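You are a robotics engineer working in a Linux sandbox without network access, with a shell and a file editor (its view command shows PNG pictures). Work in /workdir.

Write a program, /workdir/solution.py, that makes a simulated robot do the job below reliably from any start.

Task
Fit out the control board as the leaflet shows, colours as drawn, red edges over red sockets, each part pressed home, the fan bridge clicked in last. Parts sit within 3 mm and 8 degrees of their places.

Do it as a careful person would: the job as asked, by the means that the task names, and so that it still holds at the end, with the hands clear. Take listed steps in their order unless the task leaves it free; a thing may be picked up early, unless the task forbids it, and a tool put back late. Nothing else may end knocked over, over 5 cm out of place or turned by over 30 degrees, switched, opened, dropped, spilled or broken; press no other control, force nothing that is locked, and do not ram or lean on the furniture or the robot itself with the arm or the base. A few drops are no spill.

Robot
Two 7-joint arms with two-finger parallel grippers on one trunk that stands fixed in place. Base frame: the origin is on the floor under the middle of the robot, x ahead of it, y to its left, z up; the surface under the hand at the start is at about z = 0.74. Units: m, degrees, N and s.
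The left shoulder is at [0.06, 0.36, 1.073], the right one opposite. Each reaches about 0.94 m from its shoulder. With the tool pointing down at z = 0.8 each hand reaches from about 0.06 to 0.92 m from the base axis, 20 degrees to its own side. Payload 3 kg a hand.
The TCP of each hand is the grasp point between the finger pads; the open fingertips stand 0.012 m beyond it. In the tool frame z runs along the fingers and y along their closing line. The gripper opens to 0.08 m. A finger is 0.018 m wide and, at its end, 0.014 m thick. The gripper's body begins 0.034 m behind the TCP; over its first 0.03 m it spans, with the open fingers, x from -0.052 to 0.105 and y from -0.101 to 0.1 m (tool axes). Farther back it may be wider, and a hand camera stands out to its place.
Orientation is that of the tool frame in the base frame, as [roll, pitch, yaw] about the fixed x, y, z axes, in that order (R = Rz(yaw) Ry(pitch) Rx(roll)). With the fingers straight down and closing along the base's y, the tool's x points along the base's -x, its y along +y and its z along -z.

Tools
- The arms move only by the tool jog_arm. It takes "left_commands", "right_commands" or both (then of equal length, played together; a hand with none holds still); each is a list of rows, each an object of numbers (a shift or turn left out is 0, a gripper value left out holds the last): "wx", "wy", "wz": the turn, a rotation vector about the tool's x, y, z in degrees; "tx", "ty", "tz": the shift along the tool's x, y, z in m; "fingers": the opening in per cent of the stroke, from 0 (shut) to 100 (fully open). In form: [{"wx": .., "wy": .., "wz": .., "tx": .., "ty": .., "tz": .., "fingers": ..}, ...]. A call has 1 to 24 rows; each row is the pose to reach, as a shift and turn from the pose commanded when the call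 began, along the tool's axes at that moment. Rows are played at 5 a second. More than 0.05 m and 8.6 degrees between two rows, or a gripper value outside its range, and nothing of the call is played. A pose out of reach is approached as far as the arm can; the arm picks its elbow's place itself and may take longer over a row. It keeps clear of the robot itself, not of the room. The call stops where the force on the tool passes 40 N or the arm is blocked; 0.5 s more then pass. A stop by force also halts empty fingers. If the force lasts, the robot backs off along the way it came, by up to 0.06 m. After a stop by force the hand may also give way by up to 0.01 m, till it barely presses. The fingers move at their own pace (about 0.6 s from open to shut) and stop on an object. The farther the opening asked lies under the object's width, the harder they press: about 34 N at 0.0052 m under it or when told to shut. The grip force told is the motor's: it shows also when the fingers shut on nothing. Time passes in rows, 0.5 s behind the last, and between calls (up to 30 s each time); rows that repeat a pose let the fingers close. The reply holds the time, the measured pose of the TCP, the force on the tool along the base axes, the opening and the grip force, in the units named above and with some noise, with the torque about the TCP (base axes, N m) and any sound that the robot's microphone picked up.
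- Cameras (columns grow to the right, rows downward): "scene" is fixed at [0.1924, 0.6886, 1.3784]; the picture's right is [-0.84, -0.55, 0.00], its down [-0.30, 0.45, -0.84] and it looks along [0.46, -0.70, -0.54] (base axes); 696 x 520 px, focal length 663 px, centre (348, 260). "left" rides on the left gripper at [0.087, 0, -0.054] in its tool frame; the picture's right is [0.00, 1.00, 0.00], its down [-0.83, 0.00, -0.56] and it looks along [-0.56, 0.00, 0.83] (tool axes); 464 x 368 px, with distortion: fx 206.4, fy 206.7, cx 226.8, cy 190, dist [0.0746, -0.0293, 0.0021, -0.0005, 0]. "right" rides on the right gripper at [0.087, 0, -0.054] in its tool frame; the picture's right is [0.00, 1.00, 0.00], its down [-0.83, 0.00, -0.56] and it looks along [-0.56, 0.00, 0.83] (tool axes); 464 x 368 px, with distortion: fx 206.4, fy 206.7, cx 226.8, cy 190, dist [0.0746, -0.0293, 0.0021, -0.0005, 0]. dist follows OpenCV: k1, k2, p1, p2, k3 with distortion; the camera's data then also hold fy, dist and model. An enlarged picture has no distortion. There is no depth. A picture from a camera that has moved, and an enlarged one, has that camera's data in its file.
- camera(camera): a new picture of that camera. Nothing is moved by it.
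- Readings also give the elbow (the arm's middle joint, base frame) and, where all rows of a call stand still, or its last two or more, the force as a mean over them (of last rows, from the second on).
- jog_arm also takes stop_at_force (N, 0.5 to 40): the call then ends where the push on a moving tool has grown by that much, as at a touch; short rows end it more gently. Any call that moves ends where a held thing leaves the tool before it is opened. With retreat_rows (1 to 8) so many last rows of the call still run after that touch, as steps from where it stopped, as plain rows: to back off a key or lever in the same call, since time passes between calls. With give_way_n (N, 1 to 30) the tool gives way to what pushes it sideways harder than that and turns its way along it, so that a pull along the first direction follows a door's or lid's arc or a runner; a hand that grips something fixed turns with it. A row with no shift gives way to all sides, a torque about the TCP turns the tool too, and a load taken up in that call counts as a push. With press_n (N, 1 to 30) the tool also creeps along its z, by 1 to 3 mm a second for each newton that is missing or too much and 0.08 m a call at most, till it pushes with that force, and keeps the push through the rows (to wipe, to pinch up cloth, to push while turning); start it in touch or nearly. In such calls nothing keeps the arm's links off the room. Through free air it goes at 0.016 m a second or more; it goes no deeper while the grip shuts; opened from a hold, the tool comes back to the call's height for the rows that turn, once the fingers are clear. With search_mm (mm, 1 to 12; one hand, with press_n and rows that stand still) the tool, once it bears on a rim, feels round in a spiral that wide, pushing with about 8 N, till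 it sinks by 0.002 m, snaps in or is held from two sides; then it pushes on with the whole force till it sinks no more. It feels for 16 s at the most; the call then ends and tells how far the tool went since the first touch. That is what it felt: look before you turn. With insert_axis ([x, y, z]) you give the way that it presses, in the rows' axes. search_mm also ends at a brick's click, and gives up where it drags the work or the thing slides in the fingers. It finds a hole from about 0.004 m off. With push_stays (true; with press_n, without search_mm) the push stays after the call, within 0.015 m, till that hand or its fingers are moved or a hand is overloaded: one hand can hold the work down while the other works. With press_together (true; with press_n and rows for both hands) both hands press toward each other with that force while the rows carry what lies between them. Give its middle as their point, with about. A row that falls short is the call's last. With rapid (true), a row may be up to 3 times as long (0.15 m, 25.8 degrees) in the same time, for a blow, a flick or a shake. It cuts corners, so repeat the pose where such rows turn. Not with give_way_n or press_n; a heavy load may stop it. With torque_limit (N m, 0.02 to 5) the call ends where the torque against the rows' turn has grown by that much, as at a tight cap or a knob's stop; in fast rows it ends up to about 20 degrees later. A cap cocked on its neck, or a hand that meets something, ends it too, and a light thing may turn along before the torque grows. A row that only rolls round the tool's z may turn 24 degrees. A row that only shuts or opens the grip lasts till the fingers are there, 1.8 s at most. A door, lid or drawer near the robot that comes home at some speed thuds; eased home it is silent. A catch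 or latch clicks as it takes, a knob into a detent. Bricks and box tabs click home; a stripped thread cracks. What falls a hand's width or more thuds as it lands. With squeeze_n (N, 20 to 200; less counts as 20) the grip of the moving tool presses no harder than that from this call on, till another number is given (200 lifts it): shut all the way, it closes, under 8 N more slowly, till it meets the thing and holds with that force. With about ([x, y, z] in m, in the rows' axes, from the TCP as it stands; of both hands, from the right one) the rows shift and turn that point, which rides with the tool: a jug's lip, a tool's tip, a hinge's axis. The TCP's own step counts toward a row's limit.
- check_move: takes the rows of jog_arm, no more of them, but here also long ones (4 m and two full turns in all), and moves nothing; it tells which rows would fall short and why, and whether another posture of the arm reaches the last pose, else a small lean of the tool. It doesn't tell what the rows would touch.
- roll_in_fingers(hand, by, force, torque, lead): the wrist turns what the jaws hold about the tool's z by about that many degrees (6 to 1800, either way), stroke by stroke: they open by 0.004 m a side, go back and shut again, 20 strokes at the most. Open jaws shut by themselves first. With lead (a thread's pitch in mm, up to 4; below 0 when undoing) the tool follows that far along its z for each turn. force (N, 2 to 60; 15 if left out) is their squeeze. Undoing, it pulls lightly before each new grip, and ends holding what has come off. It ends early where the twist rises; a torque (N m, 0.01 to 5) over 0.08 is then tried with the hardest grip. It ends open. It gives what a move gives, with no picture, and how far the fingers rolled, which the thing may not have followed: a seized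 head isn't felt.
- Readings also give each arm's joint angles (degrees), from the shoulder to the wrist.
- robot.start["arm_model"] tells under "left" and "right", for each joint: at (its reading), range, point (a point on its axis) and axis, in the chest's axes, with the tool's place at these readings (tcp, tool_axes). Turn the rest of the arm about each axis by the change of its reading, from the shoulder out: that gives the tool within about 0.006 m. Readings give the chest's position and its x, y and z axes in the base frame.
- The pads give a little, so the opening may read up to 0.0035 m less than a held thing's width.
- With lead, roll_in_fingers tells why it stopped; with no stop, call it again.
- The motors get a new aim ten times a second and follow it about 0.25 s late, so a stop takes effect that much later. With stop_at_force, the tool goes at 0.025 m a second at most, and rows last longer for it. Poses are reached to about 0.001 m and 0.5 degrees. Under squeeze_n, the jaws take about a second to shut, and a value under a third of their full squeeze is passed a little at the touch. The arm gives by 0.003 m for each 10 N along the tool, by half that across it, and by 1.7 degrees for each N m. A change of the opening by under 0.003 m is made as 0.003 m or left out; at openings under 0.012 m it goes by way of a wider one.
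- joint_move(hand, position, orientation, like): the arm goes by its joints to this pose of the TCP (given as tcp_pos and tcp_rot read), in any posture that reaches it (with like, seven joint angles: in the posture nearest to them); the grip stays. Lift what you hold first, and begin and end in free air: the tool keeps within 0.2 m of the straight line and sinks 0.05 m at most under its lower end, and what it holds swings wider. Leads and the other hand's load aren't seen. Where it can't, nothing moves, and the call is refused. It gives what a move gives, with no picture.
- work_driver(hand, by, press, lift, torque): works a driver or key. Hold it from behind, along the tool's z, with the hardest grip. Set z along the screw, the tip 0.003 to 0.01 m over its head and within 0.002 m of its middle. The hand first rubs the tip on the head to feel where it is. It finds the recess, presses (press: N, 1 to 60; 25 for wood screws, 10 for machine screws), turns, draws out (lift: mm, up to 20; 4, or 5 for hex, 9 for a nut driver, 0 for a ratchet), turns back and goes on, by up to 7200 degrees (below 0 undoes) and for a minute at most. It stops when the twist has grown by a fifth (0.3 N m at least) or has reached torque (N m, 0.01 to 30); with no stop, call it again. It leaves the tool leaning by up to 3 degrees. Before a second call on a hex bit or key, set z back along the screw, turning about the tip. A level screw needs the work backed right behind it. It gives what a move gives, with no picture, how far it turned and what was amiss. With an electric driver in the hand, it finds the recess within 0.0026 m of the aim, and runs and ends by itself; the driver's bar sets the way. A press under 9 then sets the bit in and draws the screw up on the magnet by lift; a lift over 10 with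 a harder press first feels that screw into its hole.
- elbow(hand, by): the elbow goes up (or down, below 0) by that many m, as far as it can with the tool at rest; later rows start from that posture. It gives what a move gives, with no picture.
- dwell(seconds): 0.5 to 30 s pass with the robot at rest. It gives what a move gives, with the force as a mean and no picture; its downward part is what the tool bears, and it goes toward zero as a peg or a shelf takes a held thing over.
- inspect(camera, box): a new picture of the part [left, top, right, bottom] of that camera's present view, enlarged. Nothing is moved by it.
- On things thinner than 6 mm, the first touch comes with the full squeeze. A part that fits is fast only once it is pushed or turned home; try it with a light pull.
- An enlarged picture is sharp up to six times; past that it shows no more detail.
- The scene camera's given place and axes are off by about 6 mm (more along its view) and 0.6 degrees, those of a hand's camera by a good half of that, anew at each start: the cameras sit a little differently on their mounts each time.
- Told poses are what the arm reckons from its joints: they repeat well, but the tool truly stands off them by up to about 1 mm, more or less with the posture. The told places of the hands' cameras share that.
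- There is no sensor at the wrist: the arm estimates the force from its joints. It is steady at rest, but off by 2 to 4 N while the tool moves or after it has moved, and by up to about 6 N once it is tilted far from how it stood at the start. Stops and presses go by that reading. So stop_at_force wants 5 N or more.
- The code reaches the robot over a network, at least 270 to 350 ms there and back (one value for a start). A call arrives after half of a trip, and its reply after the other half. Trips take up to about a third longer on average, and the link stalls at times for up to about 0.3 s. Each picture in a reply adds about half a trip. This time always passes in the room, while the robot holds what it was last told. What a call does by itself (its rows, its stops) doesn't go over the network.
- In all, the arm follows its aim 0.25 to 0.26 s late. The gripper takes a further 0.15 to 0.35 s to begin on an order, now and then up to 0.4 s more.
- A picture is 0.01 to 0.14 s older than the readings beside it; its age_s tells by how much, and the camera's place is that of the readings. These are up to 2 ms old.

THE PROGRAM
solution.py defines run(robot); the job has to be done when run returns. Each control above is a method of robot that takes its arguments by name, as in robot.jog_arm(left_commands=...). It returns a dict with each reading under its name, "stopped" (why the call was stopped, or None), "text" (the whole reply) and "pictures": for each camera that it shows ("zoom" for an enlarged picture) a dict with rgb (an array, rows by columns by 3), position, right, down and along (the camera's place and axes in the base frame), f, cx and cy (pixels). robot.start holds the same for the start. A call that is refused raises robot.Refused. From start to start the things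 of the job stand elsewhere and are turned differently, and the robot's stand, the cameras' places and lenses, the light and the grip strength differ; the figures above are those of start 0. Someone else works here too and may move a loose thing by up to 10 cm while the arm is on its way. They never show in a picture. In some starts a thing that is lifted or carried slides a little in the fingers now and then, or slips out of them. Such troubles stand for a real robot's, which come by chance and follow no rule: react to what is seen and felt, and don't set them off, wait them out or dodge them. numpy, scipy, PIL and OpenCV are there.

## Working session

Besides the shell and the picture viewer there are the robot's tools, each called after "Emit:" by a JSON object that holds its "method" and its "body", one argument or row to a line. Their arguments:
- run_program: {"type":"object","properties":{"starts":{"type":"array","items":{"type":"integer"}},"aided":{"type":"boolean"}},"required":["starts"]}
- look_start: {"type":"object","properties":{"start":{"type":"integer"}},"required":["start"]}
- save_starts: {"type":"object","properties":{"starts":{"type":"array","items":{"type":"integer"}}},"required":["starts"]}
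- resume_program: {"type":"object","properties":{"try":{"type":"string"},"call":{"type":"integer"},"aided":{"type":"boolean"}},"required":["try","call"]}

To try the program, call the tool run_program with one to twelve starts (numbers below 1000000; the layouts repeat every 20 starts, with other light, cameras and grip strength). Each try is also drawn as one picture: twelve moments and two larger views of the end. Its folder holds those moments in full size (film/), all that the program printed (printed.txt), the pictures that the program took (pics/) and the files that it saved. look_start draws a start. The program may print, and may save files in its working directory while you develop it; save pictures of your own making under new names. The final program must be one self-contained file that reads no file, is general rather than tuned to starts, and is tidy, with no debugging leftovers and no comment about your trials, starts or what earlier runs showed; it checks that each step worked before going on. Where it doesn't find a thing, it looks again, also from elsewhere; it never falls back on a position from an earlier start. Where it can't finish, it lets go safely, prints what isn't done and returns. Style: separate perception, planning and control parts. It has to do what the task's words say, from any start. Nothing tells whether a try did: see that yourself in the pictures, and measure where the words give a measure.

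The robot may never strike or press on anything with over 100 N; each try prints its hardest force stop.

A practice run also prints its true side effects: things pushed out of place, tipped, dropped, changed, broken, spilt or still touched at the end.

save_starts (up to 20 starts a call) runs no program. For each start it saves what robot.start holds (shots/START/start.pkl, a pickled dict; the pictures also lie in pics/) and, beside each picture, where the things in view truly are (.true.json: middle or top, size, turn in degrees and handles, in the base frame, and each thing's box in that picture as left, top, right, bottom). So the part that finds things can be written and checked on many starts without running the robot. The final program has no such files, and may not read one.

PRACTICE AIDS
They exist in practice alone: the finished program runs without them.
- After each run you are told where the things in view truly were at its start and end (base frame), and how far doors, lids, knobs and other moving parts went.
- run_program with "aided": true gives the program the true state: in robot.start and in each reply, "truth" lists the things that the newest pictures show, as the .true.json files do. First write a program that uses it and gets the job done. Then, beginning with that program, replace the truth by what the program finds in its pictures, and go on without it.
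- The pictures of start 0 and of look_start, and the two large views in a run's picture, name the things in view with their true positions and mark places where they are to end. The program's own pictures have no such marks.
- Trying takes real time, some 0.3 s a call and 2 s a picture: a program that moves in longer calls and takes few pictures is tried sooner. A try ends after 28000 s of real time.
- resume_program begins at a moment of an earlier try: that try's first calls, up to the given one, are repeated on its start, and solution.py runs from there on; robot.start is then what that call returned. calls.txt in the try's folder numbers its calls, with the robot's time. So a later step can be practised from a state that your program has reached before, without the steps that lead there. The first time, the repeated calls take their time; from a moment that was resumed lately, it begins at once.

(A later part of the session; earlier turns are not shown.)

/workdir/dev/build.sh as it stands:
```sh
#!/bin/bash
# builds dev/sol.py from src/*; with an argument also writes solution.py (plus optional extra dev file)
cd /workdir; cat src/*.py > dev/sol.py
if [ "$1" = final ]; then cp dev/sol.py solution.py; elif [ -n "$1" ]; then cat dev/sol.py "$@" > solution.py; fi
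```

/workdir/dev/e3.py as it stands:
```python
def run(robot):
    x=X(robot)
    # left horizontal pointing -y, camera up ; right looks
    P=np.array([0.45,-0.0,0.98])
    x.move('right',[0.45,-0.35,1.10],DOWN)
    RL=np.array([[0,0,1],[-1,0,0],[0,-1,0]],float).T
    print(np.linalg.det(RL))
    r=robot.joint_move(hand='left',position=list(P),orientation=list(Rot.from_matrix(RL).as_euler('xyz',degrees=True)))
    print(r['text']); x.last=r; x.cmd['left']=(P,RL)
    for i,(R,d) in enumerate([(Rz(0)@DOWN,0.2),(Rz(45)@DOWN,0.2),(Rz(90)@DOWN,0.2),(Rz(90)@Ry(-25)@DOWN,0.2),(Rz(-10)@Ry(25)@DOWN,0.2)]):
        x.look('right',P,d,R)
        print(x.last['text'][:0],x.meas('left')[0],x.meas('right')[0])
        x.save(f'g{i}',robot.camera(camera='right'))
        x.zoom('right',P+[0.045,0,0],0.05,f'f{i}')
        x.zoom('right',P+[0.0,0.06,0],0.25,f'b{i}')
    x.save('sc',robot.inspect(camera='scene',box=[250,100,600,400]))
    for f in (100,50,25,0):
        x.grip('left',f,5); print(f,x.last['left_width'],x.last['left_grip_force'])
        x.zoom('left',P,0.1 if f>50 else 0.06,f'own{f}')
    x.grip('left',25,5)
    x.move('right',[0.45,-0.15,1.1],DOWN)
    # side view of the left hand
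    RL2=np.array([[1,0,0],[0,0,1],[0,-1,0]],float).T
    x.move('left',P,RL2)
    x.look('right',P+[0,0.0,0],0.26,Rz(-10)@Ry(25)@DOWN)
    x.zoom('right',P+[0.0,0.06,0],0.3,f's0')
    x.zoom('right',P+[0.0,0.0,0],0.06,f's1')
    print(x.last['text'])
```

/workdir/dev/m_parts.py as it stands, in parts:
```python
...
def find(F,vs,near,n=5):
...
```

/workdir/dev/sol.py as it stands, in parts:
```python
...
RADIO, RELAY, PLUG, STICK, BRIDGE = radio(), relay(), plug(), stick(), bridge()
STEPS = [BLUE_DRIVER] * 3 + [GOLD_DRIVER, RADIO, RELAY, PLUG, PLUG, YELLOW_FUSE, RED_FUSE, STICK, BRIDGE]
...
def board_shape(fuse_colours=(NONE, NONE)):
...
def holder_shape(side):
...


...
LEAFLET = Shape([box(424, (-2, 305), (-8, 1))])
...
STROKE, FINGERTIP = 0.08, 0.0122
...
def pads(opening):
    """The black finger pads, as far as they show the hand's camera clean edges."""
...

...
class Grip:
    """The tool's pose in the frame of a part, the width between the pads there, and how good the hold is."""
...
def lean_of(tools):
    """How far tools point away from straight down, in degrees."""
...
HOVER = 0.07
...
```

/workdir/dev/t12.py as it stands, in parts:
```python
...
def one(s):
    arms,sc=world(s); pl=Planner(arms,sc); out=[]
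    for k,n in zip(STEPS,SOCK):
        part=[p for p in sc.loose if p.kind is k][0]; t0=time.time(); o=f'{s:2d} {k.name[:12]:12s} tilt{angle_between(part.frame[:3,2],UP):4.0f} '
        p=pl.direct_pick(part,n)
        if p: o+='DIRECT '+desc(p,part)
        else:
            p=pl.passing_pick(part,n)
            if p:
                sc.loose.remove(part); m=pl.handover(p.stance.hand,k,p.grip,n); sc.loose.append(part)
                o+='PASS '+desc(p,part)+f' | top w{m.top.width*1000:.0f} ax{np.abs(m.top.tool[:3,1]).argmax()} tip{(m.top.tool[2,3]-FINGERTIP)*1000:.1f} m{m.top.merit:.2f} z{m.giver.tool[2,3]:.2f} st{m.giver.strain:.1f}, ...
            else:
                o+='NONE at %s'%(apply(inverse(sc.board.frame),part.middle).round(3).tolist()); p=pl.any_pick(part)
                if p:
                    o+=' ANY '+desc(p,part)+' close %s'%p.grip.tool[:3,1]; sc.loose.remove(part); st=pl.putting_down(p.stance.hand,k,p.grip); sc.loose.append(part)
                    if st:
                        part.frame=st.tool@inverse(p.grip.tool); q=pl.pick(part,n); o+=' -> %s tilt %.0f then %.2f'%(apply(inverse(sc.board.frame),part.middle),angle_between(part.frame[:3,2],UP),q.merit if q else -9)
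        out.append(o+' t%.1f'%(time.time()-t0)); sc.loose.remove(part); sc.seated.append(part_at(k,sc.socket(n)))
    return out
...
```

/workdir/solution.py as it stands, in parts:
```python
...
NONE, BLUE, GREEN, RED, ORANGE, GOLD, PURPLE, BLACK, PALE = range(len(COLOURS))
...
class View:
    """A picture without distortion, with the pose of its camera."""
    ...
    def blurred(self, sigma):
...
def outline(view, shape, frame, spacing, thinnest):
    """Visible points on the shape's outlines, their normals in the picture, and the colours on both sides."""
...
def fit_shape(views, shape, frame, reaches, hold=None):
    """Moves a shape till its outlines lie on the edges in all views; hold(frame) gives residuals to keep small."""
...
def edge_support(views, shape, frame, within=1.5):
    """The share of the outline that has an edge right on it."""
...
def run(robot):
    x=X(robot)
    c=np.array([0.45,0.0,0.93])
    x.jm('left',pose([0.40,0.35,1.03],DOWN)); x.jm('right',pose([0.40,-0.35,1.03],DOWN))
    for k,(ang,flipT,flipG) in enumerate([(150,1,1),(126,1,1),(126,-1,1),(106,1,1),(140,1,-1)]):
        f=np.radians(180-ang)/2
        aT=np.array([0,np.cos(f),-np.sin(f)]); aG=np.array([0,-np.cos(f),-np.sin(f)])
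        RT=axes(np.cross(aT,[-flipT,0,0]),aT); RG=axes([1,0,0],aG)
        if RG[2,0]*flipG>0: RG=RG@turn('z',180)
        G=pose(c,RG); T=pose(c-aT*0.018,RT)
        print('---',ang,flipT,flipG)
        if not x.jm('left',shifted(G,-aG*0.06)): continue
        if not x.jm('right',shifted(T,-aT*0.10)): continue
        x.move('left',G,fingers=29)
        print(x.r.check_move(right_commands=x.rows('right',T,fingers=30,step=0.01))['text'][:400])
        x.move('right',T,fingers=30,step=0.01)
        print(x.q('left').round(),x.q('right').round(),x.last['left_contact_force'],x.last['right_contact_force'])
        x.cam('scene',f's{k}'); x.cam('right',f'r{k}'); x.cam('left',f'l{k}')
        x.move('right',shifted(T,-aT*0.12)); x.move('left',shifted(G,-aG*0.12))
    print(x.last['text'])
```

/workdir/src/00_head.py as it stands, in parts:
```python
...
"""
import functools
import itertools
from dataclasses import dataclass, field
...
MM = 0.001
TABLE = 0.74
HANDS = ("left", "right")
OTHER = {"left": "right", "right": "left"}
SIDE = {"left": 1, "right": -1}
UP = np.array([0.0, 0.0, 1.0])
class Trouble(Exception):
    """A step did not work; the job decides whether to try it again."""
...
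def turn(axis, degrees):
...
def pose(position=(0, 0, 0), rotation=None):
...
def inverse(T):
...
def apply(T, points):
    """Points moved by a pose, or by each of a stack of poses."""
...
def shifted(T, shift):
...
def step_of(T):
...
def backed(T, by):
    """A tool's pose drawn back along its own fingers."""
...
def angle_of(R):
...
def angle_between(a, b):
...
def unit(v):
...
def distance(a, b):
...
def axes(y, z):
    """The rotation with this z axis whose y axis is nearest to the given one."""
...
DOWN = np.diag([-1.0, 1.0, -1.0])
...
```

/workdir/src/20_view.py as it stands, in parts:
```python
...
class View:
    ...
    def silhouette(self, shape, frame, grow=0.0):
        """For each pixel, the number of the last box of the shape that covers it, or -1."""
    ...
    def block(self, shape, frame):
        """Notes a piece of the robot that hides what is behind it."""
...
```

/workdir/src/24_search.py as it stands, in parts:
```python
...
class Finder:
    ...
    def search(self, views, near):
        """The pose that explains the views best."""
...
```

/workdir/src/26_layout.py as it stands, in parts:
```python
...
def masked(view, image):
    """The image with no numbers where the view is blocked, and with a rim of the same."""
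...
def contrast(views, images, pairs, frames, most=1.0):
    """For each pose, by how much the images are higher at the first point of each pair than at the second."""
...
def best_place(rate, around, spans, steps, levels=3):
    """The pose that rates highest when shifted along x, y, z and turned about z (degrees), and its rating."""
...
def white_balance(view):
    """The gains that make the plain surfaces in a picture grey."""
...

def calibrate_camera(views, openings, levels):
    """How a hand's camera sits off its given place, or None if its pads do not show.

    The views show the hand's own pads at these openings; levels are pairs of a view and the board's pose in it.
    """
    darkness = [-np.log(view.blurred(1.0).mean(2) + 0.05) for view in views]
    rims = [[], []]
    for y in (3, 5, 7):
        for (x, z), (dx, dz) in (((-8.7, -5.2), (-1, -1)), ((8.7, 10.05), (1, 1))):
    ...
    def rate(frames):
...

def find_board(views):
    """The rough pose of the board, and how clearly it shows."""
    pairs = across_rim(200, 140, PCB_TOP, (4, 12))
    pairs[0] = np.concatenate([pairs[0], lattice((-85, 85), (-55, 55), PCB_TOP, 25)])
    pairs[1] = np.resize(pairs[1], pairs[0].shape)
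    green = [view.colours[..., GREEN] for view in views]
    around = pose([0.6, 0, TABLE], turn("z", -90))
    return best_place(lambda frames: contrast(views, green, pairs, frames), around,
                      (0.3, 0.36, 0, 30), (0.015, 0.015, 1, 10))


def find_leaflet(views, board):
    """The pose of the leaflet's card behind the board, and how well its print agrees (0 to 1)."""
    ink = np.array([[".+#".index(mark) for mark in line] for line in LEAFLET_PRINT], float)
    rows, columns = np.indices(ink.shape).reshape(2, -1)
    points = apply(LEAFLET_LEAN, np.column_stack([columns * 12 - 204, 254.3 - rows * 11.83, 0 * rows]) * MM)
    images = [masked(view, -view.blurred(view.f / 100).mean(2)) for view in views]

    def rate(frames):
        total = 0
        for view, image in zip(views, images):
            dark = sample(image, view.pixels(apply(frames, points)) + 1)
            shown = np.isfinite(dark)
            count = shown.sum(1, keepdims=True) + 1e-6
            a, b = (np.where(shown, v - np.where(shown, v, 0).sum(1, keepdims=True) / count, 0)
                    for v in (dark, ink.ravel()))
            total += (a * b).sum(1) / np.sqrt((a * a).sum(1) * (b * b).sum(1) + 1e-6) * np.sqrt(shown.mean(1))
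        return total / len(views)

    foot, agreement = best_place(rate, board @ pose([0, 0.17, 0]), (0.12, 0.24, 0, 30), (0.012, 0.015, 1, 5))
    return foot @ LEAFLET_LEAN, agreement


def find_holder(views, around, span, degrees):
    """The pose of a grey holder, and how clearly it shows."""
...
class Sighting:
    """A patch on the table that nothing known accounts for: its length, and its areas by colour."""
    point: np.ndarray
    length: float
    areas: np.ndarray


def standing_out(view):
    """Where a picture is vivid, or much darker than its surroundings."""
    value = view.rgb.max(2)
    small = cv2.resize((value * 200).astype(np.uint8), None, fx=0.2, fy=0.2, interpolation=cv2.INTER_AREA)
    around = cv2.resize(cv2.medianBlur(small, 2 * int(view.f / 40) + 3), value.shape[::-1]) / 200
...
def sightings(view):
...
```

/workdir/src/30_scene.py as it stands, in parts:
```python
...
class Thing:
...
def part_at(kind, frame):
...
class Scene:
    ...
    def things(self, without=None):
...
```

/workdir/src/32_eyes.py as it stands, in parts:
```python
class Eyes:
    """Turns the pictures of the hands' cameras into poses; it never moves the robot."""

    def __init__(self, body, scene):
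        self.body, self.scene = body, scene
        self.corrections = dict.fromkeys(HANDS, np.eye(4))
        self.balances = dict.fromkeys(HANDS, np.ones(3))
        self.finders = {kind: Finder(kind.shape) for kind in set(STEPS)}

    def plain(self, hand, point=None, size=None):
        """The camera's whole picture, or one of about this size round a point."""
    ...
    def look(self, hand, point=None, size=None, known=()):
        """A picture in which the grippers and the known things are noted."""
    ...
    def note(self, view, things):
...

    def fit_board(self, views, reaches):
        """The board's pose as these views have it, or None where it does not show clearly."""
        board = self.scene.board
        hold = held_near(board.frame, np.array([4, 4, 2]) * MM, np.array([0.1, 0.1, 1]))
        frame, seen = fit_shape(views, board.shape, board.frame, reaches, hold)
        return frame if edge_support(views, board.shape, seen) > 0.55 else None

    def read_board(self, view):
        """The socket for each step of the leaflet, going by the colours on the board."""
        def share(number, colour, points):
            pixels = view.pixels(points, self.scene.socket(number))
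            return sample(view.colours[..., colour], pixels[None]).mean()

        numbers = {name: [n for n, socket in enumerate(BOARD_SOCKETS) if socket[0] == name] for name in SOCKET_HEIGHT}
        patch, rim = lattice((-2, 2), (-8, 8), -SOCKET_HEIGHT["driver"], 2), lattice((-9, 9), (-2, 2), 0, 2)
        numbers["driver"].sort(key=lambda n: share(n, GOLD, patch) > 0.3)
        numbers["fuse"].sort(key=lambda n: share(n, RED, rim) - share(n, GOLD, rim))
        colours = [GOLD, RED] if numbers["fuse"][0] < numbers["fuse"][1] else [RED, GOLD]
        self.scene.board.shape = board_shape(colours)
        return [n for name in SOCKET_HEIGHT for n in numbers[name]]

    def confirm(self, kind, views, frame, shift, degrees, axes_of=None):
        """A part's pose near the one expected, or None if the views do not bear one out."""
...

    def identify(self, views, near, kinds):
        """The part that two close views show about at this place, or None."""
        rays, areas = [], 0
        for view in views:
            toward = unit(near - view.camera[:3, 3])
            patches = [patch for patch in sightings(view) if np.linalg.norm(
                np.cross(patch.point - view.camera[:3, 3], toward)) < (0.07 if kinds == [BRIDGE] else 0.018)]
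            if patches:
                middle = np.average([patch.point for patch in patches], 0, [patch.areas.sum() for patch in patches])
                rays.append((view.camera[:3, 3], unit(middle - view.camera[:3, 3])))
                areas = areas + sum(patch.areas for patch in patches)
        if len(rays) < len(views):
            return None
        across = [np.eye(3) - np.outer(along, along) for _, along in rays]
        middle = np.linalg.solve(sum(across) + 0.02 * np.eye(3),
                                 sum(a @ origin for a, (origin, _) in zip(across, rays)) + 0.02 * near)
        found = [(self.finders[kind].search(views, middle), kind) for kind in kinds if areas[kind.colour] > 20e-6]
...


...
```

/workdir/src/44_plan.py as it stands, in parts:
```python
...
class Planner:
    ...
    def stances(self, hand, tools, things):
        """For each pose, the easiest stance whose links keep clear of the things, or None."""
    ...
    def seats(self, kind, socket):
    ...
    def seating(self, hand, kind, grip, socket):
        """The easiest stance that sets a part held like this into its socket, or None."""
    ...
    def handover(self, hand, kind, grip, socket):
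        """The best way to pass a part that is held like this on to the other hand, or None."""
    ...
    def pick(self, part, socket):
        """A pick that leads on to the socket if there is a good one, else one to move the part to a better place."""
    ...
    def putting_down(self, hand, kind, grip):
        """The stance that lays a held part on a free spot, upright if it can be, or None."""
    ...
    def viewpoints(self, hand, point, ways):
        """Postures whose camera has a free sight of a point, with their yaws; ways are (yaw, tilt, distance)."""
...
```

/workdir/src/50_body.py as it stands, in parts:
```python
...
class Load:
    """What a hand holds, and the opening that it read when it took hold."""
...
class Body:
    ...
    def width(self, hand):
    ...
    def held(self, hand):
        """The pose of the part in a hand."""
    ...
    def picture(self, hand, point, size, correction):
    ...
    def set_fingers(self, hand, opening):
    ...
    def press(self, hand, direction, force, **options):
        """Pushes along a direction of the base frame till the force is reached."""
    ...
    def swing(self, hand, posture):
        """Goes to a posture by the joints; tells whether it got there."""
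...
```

```bash
cd /workdir; cat > src/52_scout.py <<'E'


# ======================================================================================
# Control: getting about and looking round
# ======================================================================================

class Scout:
    """Carries the hands from place to place, and their cameras to whatever has to be found."""

    def __init__(self, robot):
        self.body, self.scene = Body(robot), Scene()
        self.eyes, self.planner = Eyes(self.body, self.scene), Planner(self.body.arms, self.scene)
        for hand in HANDS:
            self.eyes.balances[hand] = white_balance(View(robot.start["pictures"][hand]))

    def check_load(self, hand):
        load = self.body.loads[hand]
        if load and self.body.width(hand) < load.reading - min(4 * MM, 0.5 * load.reading):
            if self.body.width(hand) < 2 * MM:
                self.body.loads[hand] = None
                raise Trouble(f"the {load.kind.name} slipped out of the fingers")
            load.reading = self.body.width(hand)

    def travel(self, hand, posture):
        body, other = self.body, OTHER[hand]
        limbs = self.planner.limbs(other, body.posture(other), body.width(other))
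        limbs += [part_at(body.loads[other].kind, body.held(other))] if body.loads[other] else []
        for attempt in range(3):
            routes = self.planner.routes(hand, body.posture(hand), posture, body.width(hand), body.loads[hand], limbs)
            stops = next(itertools.islice(routes, attempt, None), None)
            arrived = stops is not None and all(body.swing(hand, stop) for stop in stops)
            self.check_load(hand)
            if arrived:
                return
        raise Trouble(f"no free way for the {hand} hand")

    def rest(self, hand):
        if np.abs(self.body.posture(hand) - self.planner.rests[hand]).max() > 0.25:
            self.travel(hand, self.planner.rests[hand])

    def go_alone(self, hand, posture):
        self.rest(OTHER[hand])
        self.travel(hand, posture)

    def open_wide(self, hand):
        if self.body.loads[hand] is None and self.body.width(hand) < 0.9 * STROKE:
            self.body.set_fingers(hand, STROKE)

    def look_at(self, hand, point, ways, size=None, known=()):
        """A picture of a point, taken in the first of the ways that is free."""
        found = self.planner.viewpoints(hand, point, ways)
        if not found:
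            raise Trouble("no place to look from")
        self.go_alone(hand, found[0][0])
        self.open_wide(hand)
        return self.eyes.look(hand, None if size is None else point, size, known)

    def on_board(self, x, y):
        return apply(self.scene.board.frame, [x, y, 0.035])

    def find_board(self):
        for hand in HANDS:
            self.rest(hand)
        for hand, x, y in (("right", 0.59, -0.1), ("left", 0.59, 0.12), ("right", 0.68, -0.25), ("left", 0.5, 0)):
            view = self.look_at(hand, np.array([x, y, TABLE]), [(0, 0, 0.44)])
            frame, clearness = find_board([view])
            if clearness > 0.4:
                self.scene.board = Thing(board_shape(), frame)
                self.eyes.place_leaflet([view])
                return
        raise Trouble("the board is nowhere to be seen")

    def calibrate(self, hand):
        """Finds how the hand's camera sits, from the board's level top and the hand's own pads."""
        board, levels = self.scene.board, []
        for yaw in (-70, 70):
            view = self.look_at(hand, self.on_board(0, -0.01), [(yaw, 0, 0.22), (yaw * 0.7, 0, 0.27)], 0.2)
            frame, seen = fit_shape([view], board.shape, find_board([view], board.frame)[0], (20, 12, 8, 5, 3, 2))
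            if edge_support([view], board.shape, seen) > 0.7 and angle_between(frame[:3, 2], UP) < 2:
                levels.append((view, frame))
        for tilt in (10, 25, 0):
            tool = pose([0.45, SIDE[hand] * 0.38, 1.03], turn("y", tilt) @ DOWN)
            self.travel(hand, self.planner.stances(hand, [tool], [])[0].posture)
            views, openings = [], []
            for opening, size in ((0.012, 0.04), (0.04, 0.064), (STROKE, 0.095)):
                self.body.set_fingers(hand, opening)
                views.append(self.eyes.plain(hand, self.body.tool(hand)[:3, 3], size))
                openings.append(self.body.width(hand))
            correction = calibrate_camera(views, openings, levels)
            if correction is not None:
                self.eyes.corrections[hand] = correction
                return
        raise Trouble(f"the {hand} camera does not show its own finger pads")

    def read_board(self):
        """Measures the board, and gives the socket for each step."""
        for yaw in (0, 12, -12):
            view = self.look_at("right", self.on_board(0, 0), [(yaw, 12, 0.22), (yaw, 5, 0.27)], 0.2)
            frame = self.eyes.fit_board([view], (24, 16, 10, 6, 4, 3, 2))
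            if frame is not None:
                self.scene.board.frame = frame
                sockets = self.eyes.read_board(view)
                self.scene.board.frame = pose([*frame[:2, 3], TABLE], axes(frame[:3, 1], UP))
                return sockets
        raise Trouble("the board could not be measured")

    def wide_views(self, round_number):
        """Pictures of the whole table top; each round takes them from other places."""
        yaw, aside = ((0, 0), (30, 0.05), (-30, -0.05), (60, -0.1), (-60, 0.1))[round_number % 5]
        views = {}
        for hand, name, x, y, tilt, away in (("left", "left", -0.26, 0.08, 10, 0.32), ("left", "left", -0.26, -0.08, 10, 0.32),
                                             ("right", "middle", 0, -0.04, 0, 0.38), ("right", "middle", 0, 0.06, 0, 0.33),
                                             ("right", "right", 0.26, 0.08, 10, 0.32), ("right", "right", 0.26, -0.08, 10, 0.32)):
            ways = [(yaw, tilt, away), (yaw, tilt, away + 0.06), (0, 0, away + 0.06)]
            if self.planner.viewpoints(hand, self.on_board(x + aside, y), ways):
                views.setdefault(name, []).append(self.look_at(hand, self.on_board(x + aside, y), ways))
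        return views

    def examine(self, point, kinds, round_number=0):
        """Looks closely at a place from two sides; gives the part that lies there, or None."""
        away, size = (0.22, 0.19) if kinds == [BRIDGE] else (0.17, 0.06)
        yaws = np.roll([-35, 35, 0, -70, 70, -110, 110], -2 * round_number)
        ways = [(yaw, tilt, away + farther) for tilt, farther in ((0, 0), (15, 0.03), (-10, 0.08)) for yaw in yaws]
        for hand in sorted(HANDS, key=lambda hand: SIDE[hand] * (self.scene.board.frame[1, 3] - point[1])):
            found = self.planner.viewpoints(hand, point, ways)
            views = []
            for posture, _ in found[:1] + [way for way in found if abs(way[1] - found[0][1]) > 50][:1]:
                self.go_alone(hand, posture)
                self.open_wide(hand)
                views.append(self.eyes.look(hand, point, size, self.scene.things()))
                if not patches_toward(views[-1], point, size / 2):
                    return None
            if views:
                return self.eyes.identify(views, point, kinds)
        return None

    def missing(self):
        """The kinds of the parts that are not accounted for."""
        kinds = list(STEPS)
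        for thing in self.scene.loose + self.scene.seated + [load for load in self.body.loads.values() if load]:
            kinds.remove(thing.kind)
        return kinds

    def survey(self, round_number):
        """Looks the table over, and measures every part on it that is not known yet."""
        scene, named = self.scene, self.wide_views(round_number)
        views = sum(named.values(), [])
        self.eyes.place_leaflet(named.get("middle", []))
        self.eyes.place_holders(named)
        scene.loose = [part for part in scene.loose if still_there(views, part)]
        for view in views:
            self.eyes.note(view, scene.things())
        tried = []
        while self.missing() and len(tried) < 30:
            patches = [patch for view in views for patch in sightings(view) if scene.on_table(patch.point)
                       and all(distance(patch.point, point) > 0.012 for point in tried)]
            if not patches:
                break
            patch = max(patches, key=lambda patch: (patch.vivid > 15e-6, patch.point[1] < scene.board.frame[1, 3],
                                                    patch.vivid))
            large = patch.length > 0.06 and patch.areas[ORANGE] > 600e-6
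            kinds = [kind for kind in set(self.missing()) if (kind is BRIDGE) == large]
            tried.append(patch.point)
            part = self.examine(patch.point + 0.012 * large * UP, kinds, round_number) if kinds else None
            if part:
                scene.loose.append(part)
                for view in views:
                    self.eyes.note(view, [part])
E
python - <<'E'
p='/workdir/src/32_eyes.py'; s=open(p).read()
s=s.replace('''    def fit_board(self''','''    def place_leaflet(self, views):
        if views:
            frame, agreement = find_leaflet(views, self.scene.board)
            if agreement > 0.45 or self.scene.leaflet is None:
                self.scene.leaflet = Thing(LEAFLET, frame)

    def place_holders(self, named_views):
        self.scene.holders = []
        for side in HANDS:
            views = [copy.copy(view) for view in named_views.get(side, [])]
            for view in views:
                view.expected, view.hidden_by = view.expected.copy(), []
                self.note(view, [self.scene.board, self.scene.leaflet])
            if views:
                frame, clearness = find_holder(views, self.scene.board.frame @ pose([-0.25 * SIDE[side], -0.02, 0]), 0.16, 42)
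                if clearness > 0.4:
                    self.scene.holders.append(Thing(holder_shape(side), frame))

    def fit_board(self''')
i=s.index("            toward = unit(near"); j=s.index("            if patches:")
s=s[:i]+"            patches = patches_toward(view, near, 0.07 if kinds == [BRIDGE] else 0.018)\n"+s[j:]
s+='''

def patches_toward(view, point, within):
    """The sightings that lie about on the line of sight to a point."""
    eye = view.camera[:3, 3]
    return [patch for patch in sightings(view)
            if np.linalg.norm(np.cross(patch.point - eye, unit(point - eye))) < within]


def still_there(views, part):
    """False if the views show bare table where the part lay."""
    shares = []
    for view in views:
        mask = (view.silhouette(part.shape, part.frame) >= 0) & (view.open > 0)
        if mask.sum() > 30:
            shares.append(standing_out(view).max(2)[mask].mean())
    return max(shares, default=1) > 0.12
'''
open(p,'w').write(s)
p='/workdir/src/00_head.py'; s=open(p).read(); s=s.replace("import functools\n","import copy\nimport functools\n"); open(p,'w').write(s)
p='/workdir/src/26_layout.py'; s=open(p).read()
s=s.replace('''def find_board(views):
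    """The rough pose of the board, and how clearly it shows."""''','''def find_board(views, near=None):
    """The rough pose of the board, and how clearly it shows."""''')
s=s.replace('''    around = pose([0.6, 0, TABLE], turn("z", -90))
    return best_place(lambda frames: contrast(views, green, pairs, frames), around,
                      (0.3, 0.36, 0, 30), (0.015, 0.015, 1, 10))''','''    around, spans = (pose([0.6, 0, TABLE], turn("z", -90)), (0.3, 0.36, 0, 30)) if near is None else (
        near, (0.03, 0.03, 0, 10))
    return best_place(lambda frames: contrast(views, green, pairs, frames), around, spans, (0.015, 0.015, 1, 10))''')
s=s.replace('''    images = [masked(view, -view.blurred(view.f / 100).mean(2)) for view in views]
''','''    images = [masked(view, np.where(view.silhouette(board.shape, board.frame) < 0,
                                    -view.blurred(view.f / 100).mean(2), np.nan)) for view in views]
''').replace("best_place(rate, board @ pose([0, 0.17, 0])","best_place(rate, board.frame @ pose([0, 0.17, 0])")
s=s.replace('''    areas: np.ndarray

''','''    areas: np.ndarray

    @property
    def vivid(self):
        return self.areas.sum() - self.areas[BLACK]

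''',1)
open(p,'w').write(s)
p='/workdir/src/30_scene.py'; s=open(p).read()
s+='''
    def on_table(self, point):
        x, y = (point - self.board.frame[:3, 3])[:2]
        return -0.24 < x < 0.36 and -0.56 < y < 0.53
'''
open(p,'w').write(s)
E
cat > src/54_fitter.py <<'E'


# ======================================================================================
# Control: picking up, handing over and seating
# ======================================================================================

LAST_LOOK = 0.035
TOUCH = 9


class Fitter(Scout):
    def measure_load(self, hand, known=()):
        """Sees how the part really sits between the fingers; gives the picture."""
        load, expected = self.body.loads[hand], self.body.held(hand)
        middle = apply(expected, load.kind.shape.centre)
        view = self.eyes.look(hand, None if load.kind is BRIDGE else middle, 0.05, known)
        tool = self.body.tool(hand)
        match = self.eyes.in_hand(load.kind, view, tool, tool @ inverse(load.grip.tool))
        if match is None:
            raise Trouble(f"the {load.kind.name} does not show between the fingers")
        load.grip = Grip(inverse(match.frame) @ tool, load.grip.width)
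        return view

    def close_on(self, hand, kind, frame, grip):
        """Goes down round a part, feeling for anything in the way, and takes hold of it."""
        body, start = self.body, self.body.tool(hand)
        if body.jog(hand, frame @ grip.tool, stop_at_force=TOUCH):
            body.set_fingers(hand, 0)
            if grip.width * 0.4 < body.width(hand) < grip.opening - MM:
                body.loads[hand] = Load(kind, Grip(inverse(frame) @ body.tool(hand), grip.width), body.width(hand))
                return
            body.set_fingers(hand, grip.opening)
        body.jog(hand, backed(start, LAST_LOOK))
        raise Trouble(f"the {hand} hand got no hold of the {kind.name}")

    def pick_up(self, part, pick):
        body, hand, kind = self.body, pick.stance.hand, part.kind
        self.go_alone(hand, pick.stance.hover)
        body.jog(hand, backed(pick.stance.tool, LAST_LOOK), pick.grip.opening)
        view = self.eyes.look(hand, None if kind is BRIDGE else part.middle, 0.06, self.scene.things(part))
        match = self.eyes.confirm(kind, [view], part.frame, np.array([1.5, 1.5, 0.5]) * MM, 1.5)
        if match is None:
            self.scene.loose.remove(part)
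            body.jog(hand, pick.stance.tool @ pose([0, 0, -HOVER]))
            raise Trouble(f"the {kind.name} is no longer where it was")
        frame = match.frame
        body.jog(hand, backed(frame @ pick.grip.tool, 0.022))
        self.scene.loose.remove(part)
        self.close_on(hand, kind, frame, pick.grip)
        body.jog(hand, shifted(body.tool(hand), 0.015 * UP), pace=0.005)
        body.jog(hand, shifted(body.tool(hand), 0.05 * UP), pace=0.02)
        self.check_load(hand)
        self.measure_load(hand, self.scene.things())

    def pass_over(self, meeting):
        body, giver, taker, top = self.body, meeting.giver.hand, meeting.taker.hand, meeting.top
        load = body.loads[giver]
        self.go_alone(giver, meeting.giver.posture)
        body.set_fingers(taker, top.opening)
        self.travel(taker, meeting.taker.hover)
        body.jog(taker, backed(body.held(giver) @ top.tool, LAST_LOOK))
        self.check_load(giver)
        view = self.eyes.look(taker, apply(body.held(giver), load.kind.shape.centre), 0.055, self.scene.things())
        match = self.eyes.confirm(load.kind, [view], body.held(giver), 1.2 * MM, 1.0)
        if match is None:
            body.jog(taker, backed(body.tool(taker), LAST_LOOK))
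            self.measure_load(giver, self.scene.things())
            raise Trouble(f"the {load.kind.name} did not sit in the {giver} hand as expected")
        body.jog(taker, backed(match.frame @ top.tool, 0.022))
        self.close_on(taker, load.kind, match.frame, top)
        body.loads[giver] = None
        body.set_fingers(giver, load.grip.opening)
        body.jog(giver, backed(body.tool(giver), HOVER), pace=0.015)
        self.check_load(taker)
        self.rest(giver)
        self.measure_load(taker, self.scene.things())

    def put_down(self, hand):
        body, load = self.body, self.body.loads[hand]
        stance = self.planner.putting_down(hand, load.kind, load.grip)
        if stance is None:
            raise Trouble(f"no place to put the {load.kind.name} down")
        self.go_alone(hand, stance.hover)
        body.jog(hand, shifted(stance.tool, 0.012 * UP), pace=0.02)
        self.check_load(hand)
        body.jog(hand, shifted(stance.tool, -0.5 * MM * UP), pace=0.002, stop_at_force=6)
        middle = apply(body.held(hand), load.kind.shape.centre)
        self.let_go(hand, load.grip.opening + 6 * MM)
        part = self.examine(middle, [load.kind])
        if part:
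            self.scene.loose.append(part)

    def let_go(self, hand, opening):
        self.body.loads[hand] = None
        self.body.set_fingers(hand, opening)
        self.body.jog(hand, backed(self.body.tool(hand), HOVER), pace=0.015)

    def seat(self, stance, socket):
        body, hand = self.body, stance.hand
        load = body.loads[hand]
        kind, depth = load.kind, -load.kind.shape.low[2]
        self.go_alone(hand, stance.hover)
        body.jog(hand, shifted(stance.tool, (depth + 0.014) * UP), pace=0.02)
        self.check_load(hand)
        self.measure_load(hand, self.scene.things())
        view = self.eyes.look(hand, None, None, self.scene.seated)
        view.block(kind.shape, body.held(hand))
        board = self.eyes.fit_board([view], (8, 5, 4, 3, 2, 2))
        if board is None:
            raise Trouble("the board does not show clearly")
        seat = min((board @ inverse(self.scene.board.frame) @ seat for seat in self.planner.seats(kind, socket)),
                   key=lambda seat: angle_of(inverse(seat) @ body.held(hand)))
        target = seat @ load.grip.tool
        body.jog(hand, shifted(target, (depth + 0.003) * UP), pace=0.01)
        body.jog(hand, shifted(target, -0.002 * UP), pace=0.002, stop_at_force=10)
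        self.note("touch", seat, hand)
        body.press(hand, -UP, 28)
        self.note("press", seat, hand)
        if body.held(hand)[2, 3] - seat[2, 3] > 2.5 * MM:
            body.press(hand, -UP, 28, search_mm=3)
            self.note("search", seat, hand)
        self.let_go(hand, load.grip.opening - 2 * MM)
        self.scene.seated.append(part_at(kind, self.scene.socket(socket)))
        self.note("after", seat, hand, kind)

    def advance(self, kind, socket, round_number):
        """Does the next thing that brings a part of this kind toward its socket."""
        hand = next((hand for hand in HANDS if self.body.loads[hand]), None)
        if hand is None:
            parts = [part for part in self.scene.loose if part.kind is kind]
            picks = [(part, self.planner.pick(part, socket)) for part in parts]
            picks = [(part, pick) for part, pick in picks if pick]
            if picks:
                return self.pick_up(*max(picks, key=lambda pair: pair[1].merit))
            self.survey(round_number)
            raise Trouble(f"no {kind.name} was within reach")
        grip = self.body.loads[hand].grip
        stance = self.planner.seating(hand, kind, grip, socket)
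        if stance:
            return self.seat(stance, socket)
        meeting = self.planner.handover(hand, kind, grip, socket)
        return self.pass_over(meeting) if meeting else self.put_down(hand)


def run(robot):
    fitter = Fitter(robot)
    fitter.find_board()
    for hand in HANDS:
        fitter.calibrate(hand)
    sockets = fitter.read_board()
    fitter.survey(0)
    for number, (kind, socket) in enumerate(zip(STEPS, sockets)):
        troubles = 0
        while len(fitter.scene.seated) == number and troubles < 5:
            try:
                fitter.advance(kind, socket, troubles)
            except Trouble as trouble:
                troubles += 1
                print("trouble:", trouble)
        if len(fitter.scene.seated) == number:
            break
    for hand in HANDS:
        fitter.rest(hand)
E
python - <<'E'
p='/workdir/src/32_eyes.py'; s=open(p).read()
s=s.replace('''    def identify(self''','''    def in_hand(self, kind, view, tool, expected):
        """The pose of a part between the fingers, or None."""
        match = self.confirm(kind, [view], expected, np.array([1.5, 0.6, 1.5]) * MM, (2, 5, 2), tool)
        if match is None or match.support < 0.75:
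            fresh = self.finders[kind].search([view], apply(expected, kind.shape.centre))
            if fresh.good and (match is None or fresh.score > match.score + 0.03):
                return fresh
        return match

    def identify(self''')
open(p,'w').write(s)
E
cat > dev/dbg.py <<'E'


# ---- dev instrumentation ----
import pickle,time,os,traceback
np.set_printoptions(precision=2,suppress=True,linewidth=220)
_LOG=open('log.txt','w'); _N=[0]; _T0=time.time(); _B=[None]
def log(*a):
    print('%6.1f'%(_B[0].reading['time'] if _B[0] else 0),*a,file=_LOG); _LOG.flush()
def _ov(views,items,name):
    ims=[]
    for k,v in enumerate(views):
        s=1.5; im=cv2.resize(np.clip(v.rgb[:,:,::-1]*255,0,255).astype(np.uint8),None,fx=s,fy=s,interpolation=cv2.INTER_CUBIC)
        for sh,T,col in items:
            T=T[k] if isinstance(T,list) else T
            for p in outline(v,sh,T,3/s,0)[1]:
                q=(p+0.5)*s-0.5; im[int(round(q[1])),int(round(q[0]))]=col
        ims.append(cv2.resize(im[::-1,::-1],(696,552)))
    _N[0]+=1; f='o%03d_%s'%(_N[0],name); cv2.imwrite(f+'.jpg',np.hstack(ims),[1,92]); return f
def _d(A,B):
    s=step_of(inverse(A)@B); return '%s %s'%((s[:3]*1000).round(1),np.degrees(s[3:]).round(1))
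def _wrap(cls,name,after=None,before=None):
    f=getattr(cls,name)
    def g(self,*a,**k):
        if before: before(self,*a,**k)
        r=f(self,*a,**k)
        if after: after(self,r,*a,**k)
        return r
    setattr(cls,name,g)
def _init(self,r,*a): _B[0]=self
_wrap(Body,'__init__',_init)
def _play(self,r,hand,rows,**o):
    t=self.reading['text']; extra=t[:t.find('time:')].strip()
    if extra or 'sound' in t or 'heard' in t: log('   play',hand,o,'|',extra[:300],'|',[l for l in t.split('\n') if 'sound' in l or 'heard' in l])
_wrap(Body,'play',_play)
def _swing(self,r,hand,p):
    e=np.degrees(np.abs(self.posture(hand)-p).max())
    if not r or e>12: log('   swing',hand,r,'%.0f'%e,np.degrees(p).round(),self.reading['stopped'])
_wrap(Body,'swing',_swing)
def _confirm(self,r,kind,views,frame,*a,**k):
    m=r or self.finders[kind].rate(views,frame,[frame]*len(views))
    f=_ov(views,[(kind.shape,frame,(255,0,255))]+([(kind.shape,m.seen,(255,255,0))] if r else []),'conf')
    pickle.dump((views,kind.name,frame,a,k),open(f+'.pkl','wb')) if (not r or m.support<0.7) else 0
    log('  confirm',kind.name,'OK' if r else 'FAIL',f,'s%.2f c%.2f'%(m.support,m.colour),_d(frame,m.frame))
_wrap(Eyes,'confirm',_confirm)
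def _ident(self,r,views,near,kinds):
    f=_ov(views,[(r.shape,r.frame,(255,255,0))] if r else [],'id')
    if not r: pickle.dump((views,near,[k.name for k in kinds]),open(f+'.pkl','wb'))
    log('  identify',f,r and r.kind.name,r and (r.middle*1000).round(),r and 'tilt %.0f'%angle_between(r.frame[:3,2],UP))
_wrap(Eyes,'identify',_ident)
def _fb(self,r,views,reaches):
    T=self.scene.board.frame if r is None else r
    log('  board',_ov(views,[(self.scene.board.shape,T,(255,255,0))],'board'),r is not None and _d(self.scene.board.frame,r),'s%.2f'%edge_support(views,self.scene.board.shape,[T]*len(views)))
_wrap(Eyes,'fit_board',_fb)
_wrap(Scout,'calibrate',lambda self,r,hand: log('calib',hand,_d(np.eye(4),self.eyes.corrections[hand])))
_wrap(Scout,'read_board',lambda self,r: log('sockets',r,self.scene.board.frame[:3,3]*1000))
_wrap(Scout,'survey',lambda self,r,n: log('surveyed; missing',[k.name for k in self.missing()],'holders',len(self.scene.holders),'leaflet',(apply(inverse(self.scene.board.frame),self.scene.leaflet.frame[:3,3])*1000).round()),lambda self,n: log('SURVEY',n))
_wrap(Fitter,'pick_up',None,lambda self,part,p: log('PICK',part.kind.name,p.stance.hand,'w%.1f lean%.0f own%.0f m%.2f'%(p.grip.width*1000,lean_of(p.stance.tool),lean_of(p.grip.tool),p.merit),'at',(p.grip.tool[:3,3]*1000).round(1),'close',p.grip.tool[:3,1]))
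_wrap(Fitter,'pass_over',None,lambda self,m: log('PASS',m.giver.hand,'top w%.1f tip%.1f close%s m%.2f z%.2f'%(m.top.width*1000,(m.top.tool[2,3]-FINGERTIP)*1000,m.top.tool[:3,1],m.top.merit,m.giver.tool[2,3])))
_wrap(Fitter,'put_down',None,lambda self,h: log('PUT',h))
_wrap(Fitter,'seat',None,lambda self,s,n: log('SEAT',s.hand,n))
_wrap(Fitter,'close_on',lambda self,r,h,*a: log('  closed',h,self.body.width(h),self.body.reading[h+'_grip_force'],self.body.reading[h+'_contact_force']))
def _note(self,what,seat,hand,kind=None):
    if kind:
        v=self.eyes.look(hand,None if kind is BRIDGE else apply(seat,kind.shape.centre),0.06)
        self.eyes.confirm(kind,[v],seat,np.array([0.3,0.3,3])*MM,3)
    else: log('  ',what,_d(seat,self.body.held(hand)),self.body.reading[hand+'_contact_force'],self.body.width(hand))
Fitter.note=_note
_print=print
_run=run
def run(robot):
    global print
    def print(*a,**k):
        if not k: log('PRINT',*a)
        _print(*a,**k)
    try: _run(robot)
    except Exception: log(traceback.format_exc()); raise
    log('END real %.0f'%(time.time()-_T0))
E
dev/build.sh dev/dbg.py; python -c "import ast;ast.parse(open('solution.py').read())"
```

```text
(no output)
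```

Emit:
{"method": "run_program", "body": {
  "starts": [0,4,7]
}}

```text
start 0: the program crashed; ended at 88 s after 48 calls; force stops 0; side effects: none; picture: runs/010_start0/film.png
truly, at the start (base frame, m): stepper driver middle [0.81, 0.308, 0.749], turned 140.0 degrees; terminal plug middle [0.711, 0.244, 0.751], turned 55.0 degrees; relay middle [0.71, 0.125, 0.762], turned -131.0 degrees; stepper driver middle [0.508, 0.162, 0.749], turned -142.0 degrees; terminal plug middle [0.538, -0.042, 0.747], turned -77.0 degrees; stepper driver middle [0.587, 0.025, 0.749], turned -85.0 degrees; blade fuse middle [0.57, -0.216, 0.756], turned -86.0 degrees; stepper driver middle [0.738, -0.17, 0.752], turned -94.0 degrees; firmware stick middle [0.578, -0.319, 0.766], turned -86.0 degrees; radio module middle [0.674, -0.393, 0.75], turned -67.0 degrees; blade fuse middle [0.63, -0.263, 0.756], turned -86.0 degrees; fan bridge middle [0.808, -0.375, 0.763], turned -89.0 degrees; parts holder middle [0.665, 0.168, 0.746], turned -88.0 degrees; parts holder middle [0.602, -0.265, 0.748], turned -86.0 degrees; leaflet middle [0.889, -0.022, 0.873], turned -95.0 degrees
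truly, at the end (base frame, m): stepper driver middle [0.81, 0.308, 0.749], turned 140.0 degrees; terminal plug middle [0.711, 0.244, 0.751], turned 55.0 degrees; relay middle [0.71, 0.125, 0.762], turned -131.0 degrees; stepper driver middle [0.508, 0.162, 0.749], turned -142.0 degrees; terminal plug middle [0.538, -0.042, 0.747], turned -77.0 degrees; stepper driver middle [0.587, 0.025, 0.749], turned -85.0 degrees; stepper driver middle [0.738, -0.17, 0.752], turned -94.0 degrees; radio module middle [0.674, -0.393, 0.75], turned -67.0 degrees; fan bridge middle [0.808, -0.375, 0.763], turned -89.0 degrees; parts holder middle [0.602, -0.265, 0.748], turned -86.0 degrees; leaflet middle [0.889, -0.022, 0.873], turned -95.0 degrees
Traceback (most recent call last):
  File "solution.py", line 2096, in run
    try: _run(robot)
         ~~~~^^^^^^^
  File "solution.py", line 2009, in run
    fitter.survey(0)
    ~~~~~~~~~~~~~^^^
  File "solution.py", line 2046, in g
    r=f(self,*a,**k)
  File "solution.py", line 1854, in survey
    part = self.examine(patch.point + 0.012 * large * UP, kinds, round_number) if kinds else None
           ~~~~~~~~~~~~^^^^^^^^^^^^^^^^^^^^^^^^^^^^^^^^^^^^^^^^^^^^^^^^^^^^^^^
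  File "solution.py", line 1824, in examine
    return self.eyes.identify(views, point, kinds)
           ~~~~~~~~~~~~~~~~~~^^^^^^^^^^^^^^^^^^^^^
  File "solution.py", line 2047, in g
    if after: after(self,r,*a,**k)
              ~~~~~^^^^^^^^^^^^^^^
  File "solution.py", line 2068, in _ident
    if not r: pickle.dump((views,near,[k.name for k in kinds]),open(f+'.pkl','wb'))
              ~~~~~~~~~~~^^^^^^^^^^^^^^^^^^^^^^^^^^^^^^^^^^^^^^^^^^^^^^^^^^^^^^^^^^
_pickle.PicklingError: Can't pickle <class '<run_path>.View'>: import of module '<run_path>' failed

start 4: the program crashed; ended at 81 s after 48 calls; force stops 0; side effects: none; picture: runs/010_start4/film.png
truly, at the start (base frame, m): stepper driver middle [0.369, 0.056, 0.749], turned -60.0 degrees; terminal plug middle [0.373, -0.151, 0.747], turned -54.0 degrees; relay middle [0.29, -0.156, 0.748], turned -21.0 degrees; stepper driver middle [0.317, 0.094, 0.749], turned 5.0 degrees; terminal plug middle [0.465, 0.081, 0.747], turned -140.0 degrees; stepper driver middle [0.344, 0.286, 0.749], turned 100.0 degrees; blade fuse middle [0.333, -0.25, 0.756], turned -80.0 degrees; stepper driver middle [0.274, -0.075, 0.749], turned -155.0 degrees; firmware stick middle [0.35, -0.352, 0.766], turned -80.0 degrees; radio module middle [0.376, -0.067, 0.75], turned 114.0 degrees; blade fuse middle [0.397, -0.291, 0.756], turned -80.0 degrees; fan bridge middle [0.496, -0.304, 0.763], turned -94.0 degrees; parts holder middle [0.465, 0.185, 0.746], turned -90.0 degrees; parts holder middle [0.369, -0.296, 0.748], turned -80.0 degrees; leaflet middle [0.714, -0.104, 0.873], turned -90.0 degrees
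truly, at the end (base frame, m): stepper driver middle [0.369, 0.056, 0.749], turned -60.0 degrees; terminal plug middle [0.373, -0.151, 0.747], turned -54.0 degrees; relay middle [0.29, -0.156, 0.748], turned -21.0 degrees; stepper driver middle [0.317, 0.094, 0.749], turned 5.0 degrees; terminal plug middle [0.465, 0.081, 0.747], turned -140.0 degrees; stepper driver middle [0.344, 0.286, 0.749], turned 100.0 degrees; blade fuse middle [0.333, -0.25, 0.756], turned -80.0 degrees; stepper driver middle [0.274, -0.075, 0.749], turned -155.0 degrees; firmware stick middle [0.35, -0.352, 0.766], turned -80.0 degrees; radio module middle [0.376, -0.067, 0.75], turned 114.0 degrees; blade fuse middle [0.397, -0.291, 0.756], turned -80.0 degrees; fan bridge middle [0.496, -0.304, 0.763], turned -94.0 degrees; parts holder middle [0.369, -0.296, 0.748], turned -80.0 degrees; leaflet middle [0.714, -0.104, 0.873], turned -90.0 degrees; folded teal t-shirt middle [0.494, 0.638, 0.769], turned -89.0 degrees; parts holder middle [0.465, 0.185, 0.746], turned -90.0 degrees
Traceback (most recent call last):
  File "solution.py", line 2096, in run
    try: _run(robot)
         ~~~~^^^^^^^
  File "solution.py", line 2009, in run
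    fitter.survey(0)
    ~~~~~~~~~~~~~^^^
  File "solution.py", line 2046, in g
    r=f(self,*a,**k)
  File "solution.py", line 1854, in survey
    part = self.examine(patch.point + 0.012 * large * UP, kinds, round_number) if kinds else None
           ~~~~~~~~~~~~^^^^^^^^^^^^^^^^^^^^^^^^^^^^^^^^^^^^^^^^^^^^^^^^^^^^^^^
  File "solution.py", line 1824, in examine
    return self.eyes.identify(views, point, kinds)
           ~~~~~~~~~~~~~~~~~~^^^^^^^^^^^^^^^^^^^^^
  File "solution.py", line 2047, in g
    if after: after(self,r,*a,**k)
              ~~~~~^^^^^^^^^^^^^^^
  File "solution.py", line 2068, in _ident
    if not r: pickle.dump((views,near,[k.name for k in kinds]),open(f+'.pkl','wb'))
              ~~~~~~~~~~~^^^^^^^^^^^^^^^^^^^^^^^^^^^^^^^^^^^^^^^^^^^^^^^^^^^^^^^^^^
_pickle.PicklingError: Can't pickle <class '<run_path>.View'>: import of module '<run_path>' failed

start 7: the program crashed; ended at 89 s after 48 calls; force stops 0; side effects: none; picture: runs/010_start7/film.png
truly, at the start (base frame, m): stepper driver middle [0.527, 0.196, 0.749], turned -75.0 degrees; terminal plug middle [0.384, -0.222, 0.747], turned -173.0 degrees; relay middle [0.325, -0.187, 0.748], turned -135.0 degrees; stepper driver middle [0.351, -0.092, 0.749], turned 167.0 degrees; terminal plug middle [0.604, 0.111, 0.747], turned -56.0 degrees; stepper driver middle [0.351, -0.023, 0.749], turned -101.0 degrees; blade fuse middle [0.387, -0.333, 0.756], turned -90.0 degrees; stepper driver middle [0.476, -0.47, 0.749], turned 5.0 degrees; firmware stick middle [0.387, -0.437, 0.766], turned -90.0 degrees; radio module middle [0.342, -0.258, 0.75], turned 104.0 degrees; blade fuse middle [0.443, -0.385, 0.756], turned -90.0 degrees; fan bridge middle [0.541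, -0.352, 0.763], turned 82.0 degrees; parts holder middle [0.465, 0.085, 0.746], turned -90.0 degrees; leaflet middle [0.743, -0.172, 0.873], turned -77.0 degrees; parts holder middle [0.415, -0.385, 0.748], turned -90.0 degrees
truly, at the end (base frame, m): stepper driver middle [0.527, 0.196, 0.749], turned -75.0 degrees; terminal plug middle [0.384, -0.222, 0.747], turned -173.0 degrees; relay middle [0.325, -0.187, 0.748], turned -135.0 degrees; stepper driver middle [0.351, -0.092, 0.749], turned 167.0 degrees; terminal plug middle [0.604, 0.111, 0.747], turned -56.0 degrees; stepper driver middle [0.351, -0.023, 0.749], turned -101.0 degrees; blade fuse middle [0.387, -0.333, 0.756], turned -90.0 degrees; stepper driver middle [0.476, -0.47, 0.749], turned 5.0 degrees; firmware stick middle [0.387, -0.437, 0.766], turned -90.0 degrees; radio module middle [0.342, -0.258, 0.75], turned 104.0 degrees; blade fuse middle [0.443, -0.385, 0.756], turned -90.0 degrees; fan bridge middle [0.541, -0.352, 0.763], turned 82.0 degrees; parts holder middle [0.415, -0.385, 0.748], turned -90.0 degrees; leaflet middle [0.743, -0.172, 0.873], turned -77.0 degrees; folded teal t-shirt middle [0.493, 0.538, 0.769], turned -89.0 degrees; folded teal t-shirt middle [0.5, 0.541, 0.749], turned -91.0 degrees
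Traceback (most recent call last):
  File "solution.py", line 2096, in run
    try: _run(robot)
         ~~~~^^^^^^^
  File "solution.py", line 2009, in run
    fitter.survey(0)
    ~~~~~~~~~~~~~^^^
  File "solution.py", line 2046, in g
    r=f(self,*a,**k)
  File "solution.py", line 1854, in survey
    part = self.examine(patch.point + 0.012 * large * UP, kinds, round_number) if kinds else None
           ~~~~~~~~~~~~^^^^^^^^^^^^^^^^^^^^^^^^^^^^^^^^^^^^^^^^^^^^^^^^^^^^^^^
  File "solution.py", line 1824, in examine
    return self.eyes.identify(views, point, kinds)
           ~~~~~~~~~~~~~~~~~~^^^^^^^^^^^^^^^^^^^^^
  File "solution.py", line 2047, in g
    if after: after(self,r,*a,**k)
              ~~~~~^^^^^^^^^^^^^^^
  File "solution.py", line 2068, in _ident
    if not r: pickle.dump((views,near,[k.name for k in kinds]),open(f+'.pkl','wb'))
              ~~~~~~~~~~~^^^^^^^^^^^^^^^^^^^^^^^^^^^^^^^^^^^^^^^^^^^^^^^^^^^^^^^^^^
_pickle.PicklingError: Can't pickle <class '<run_path>.View'>: import of module '<run_path>' failed
```

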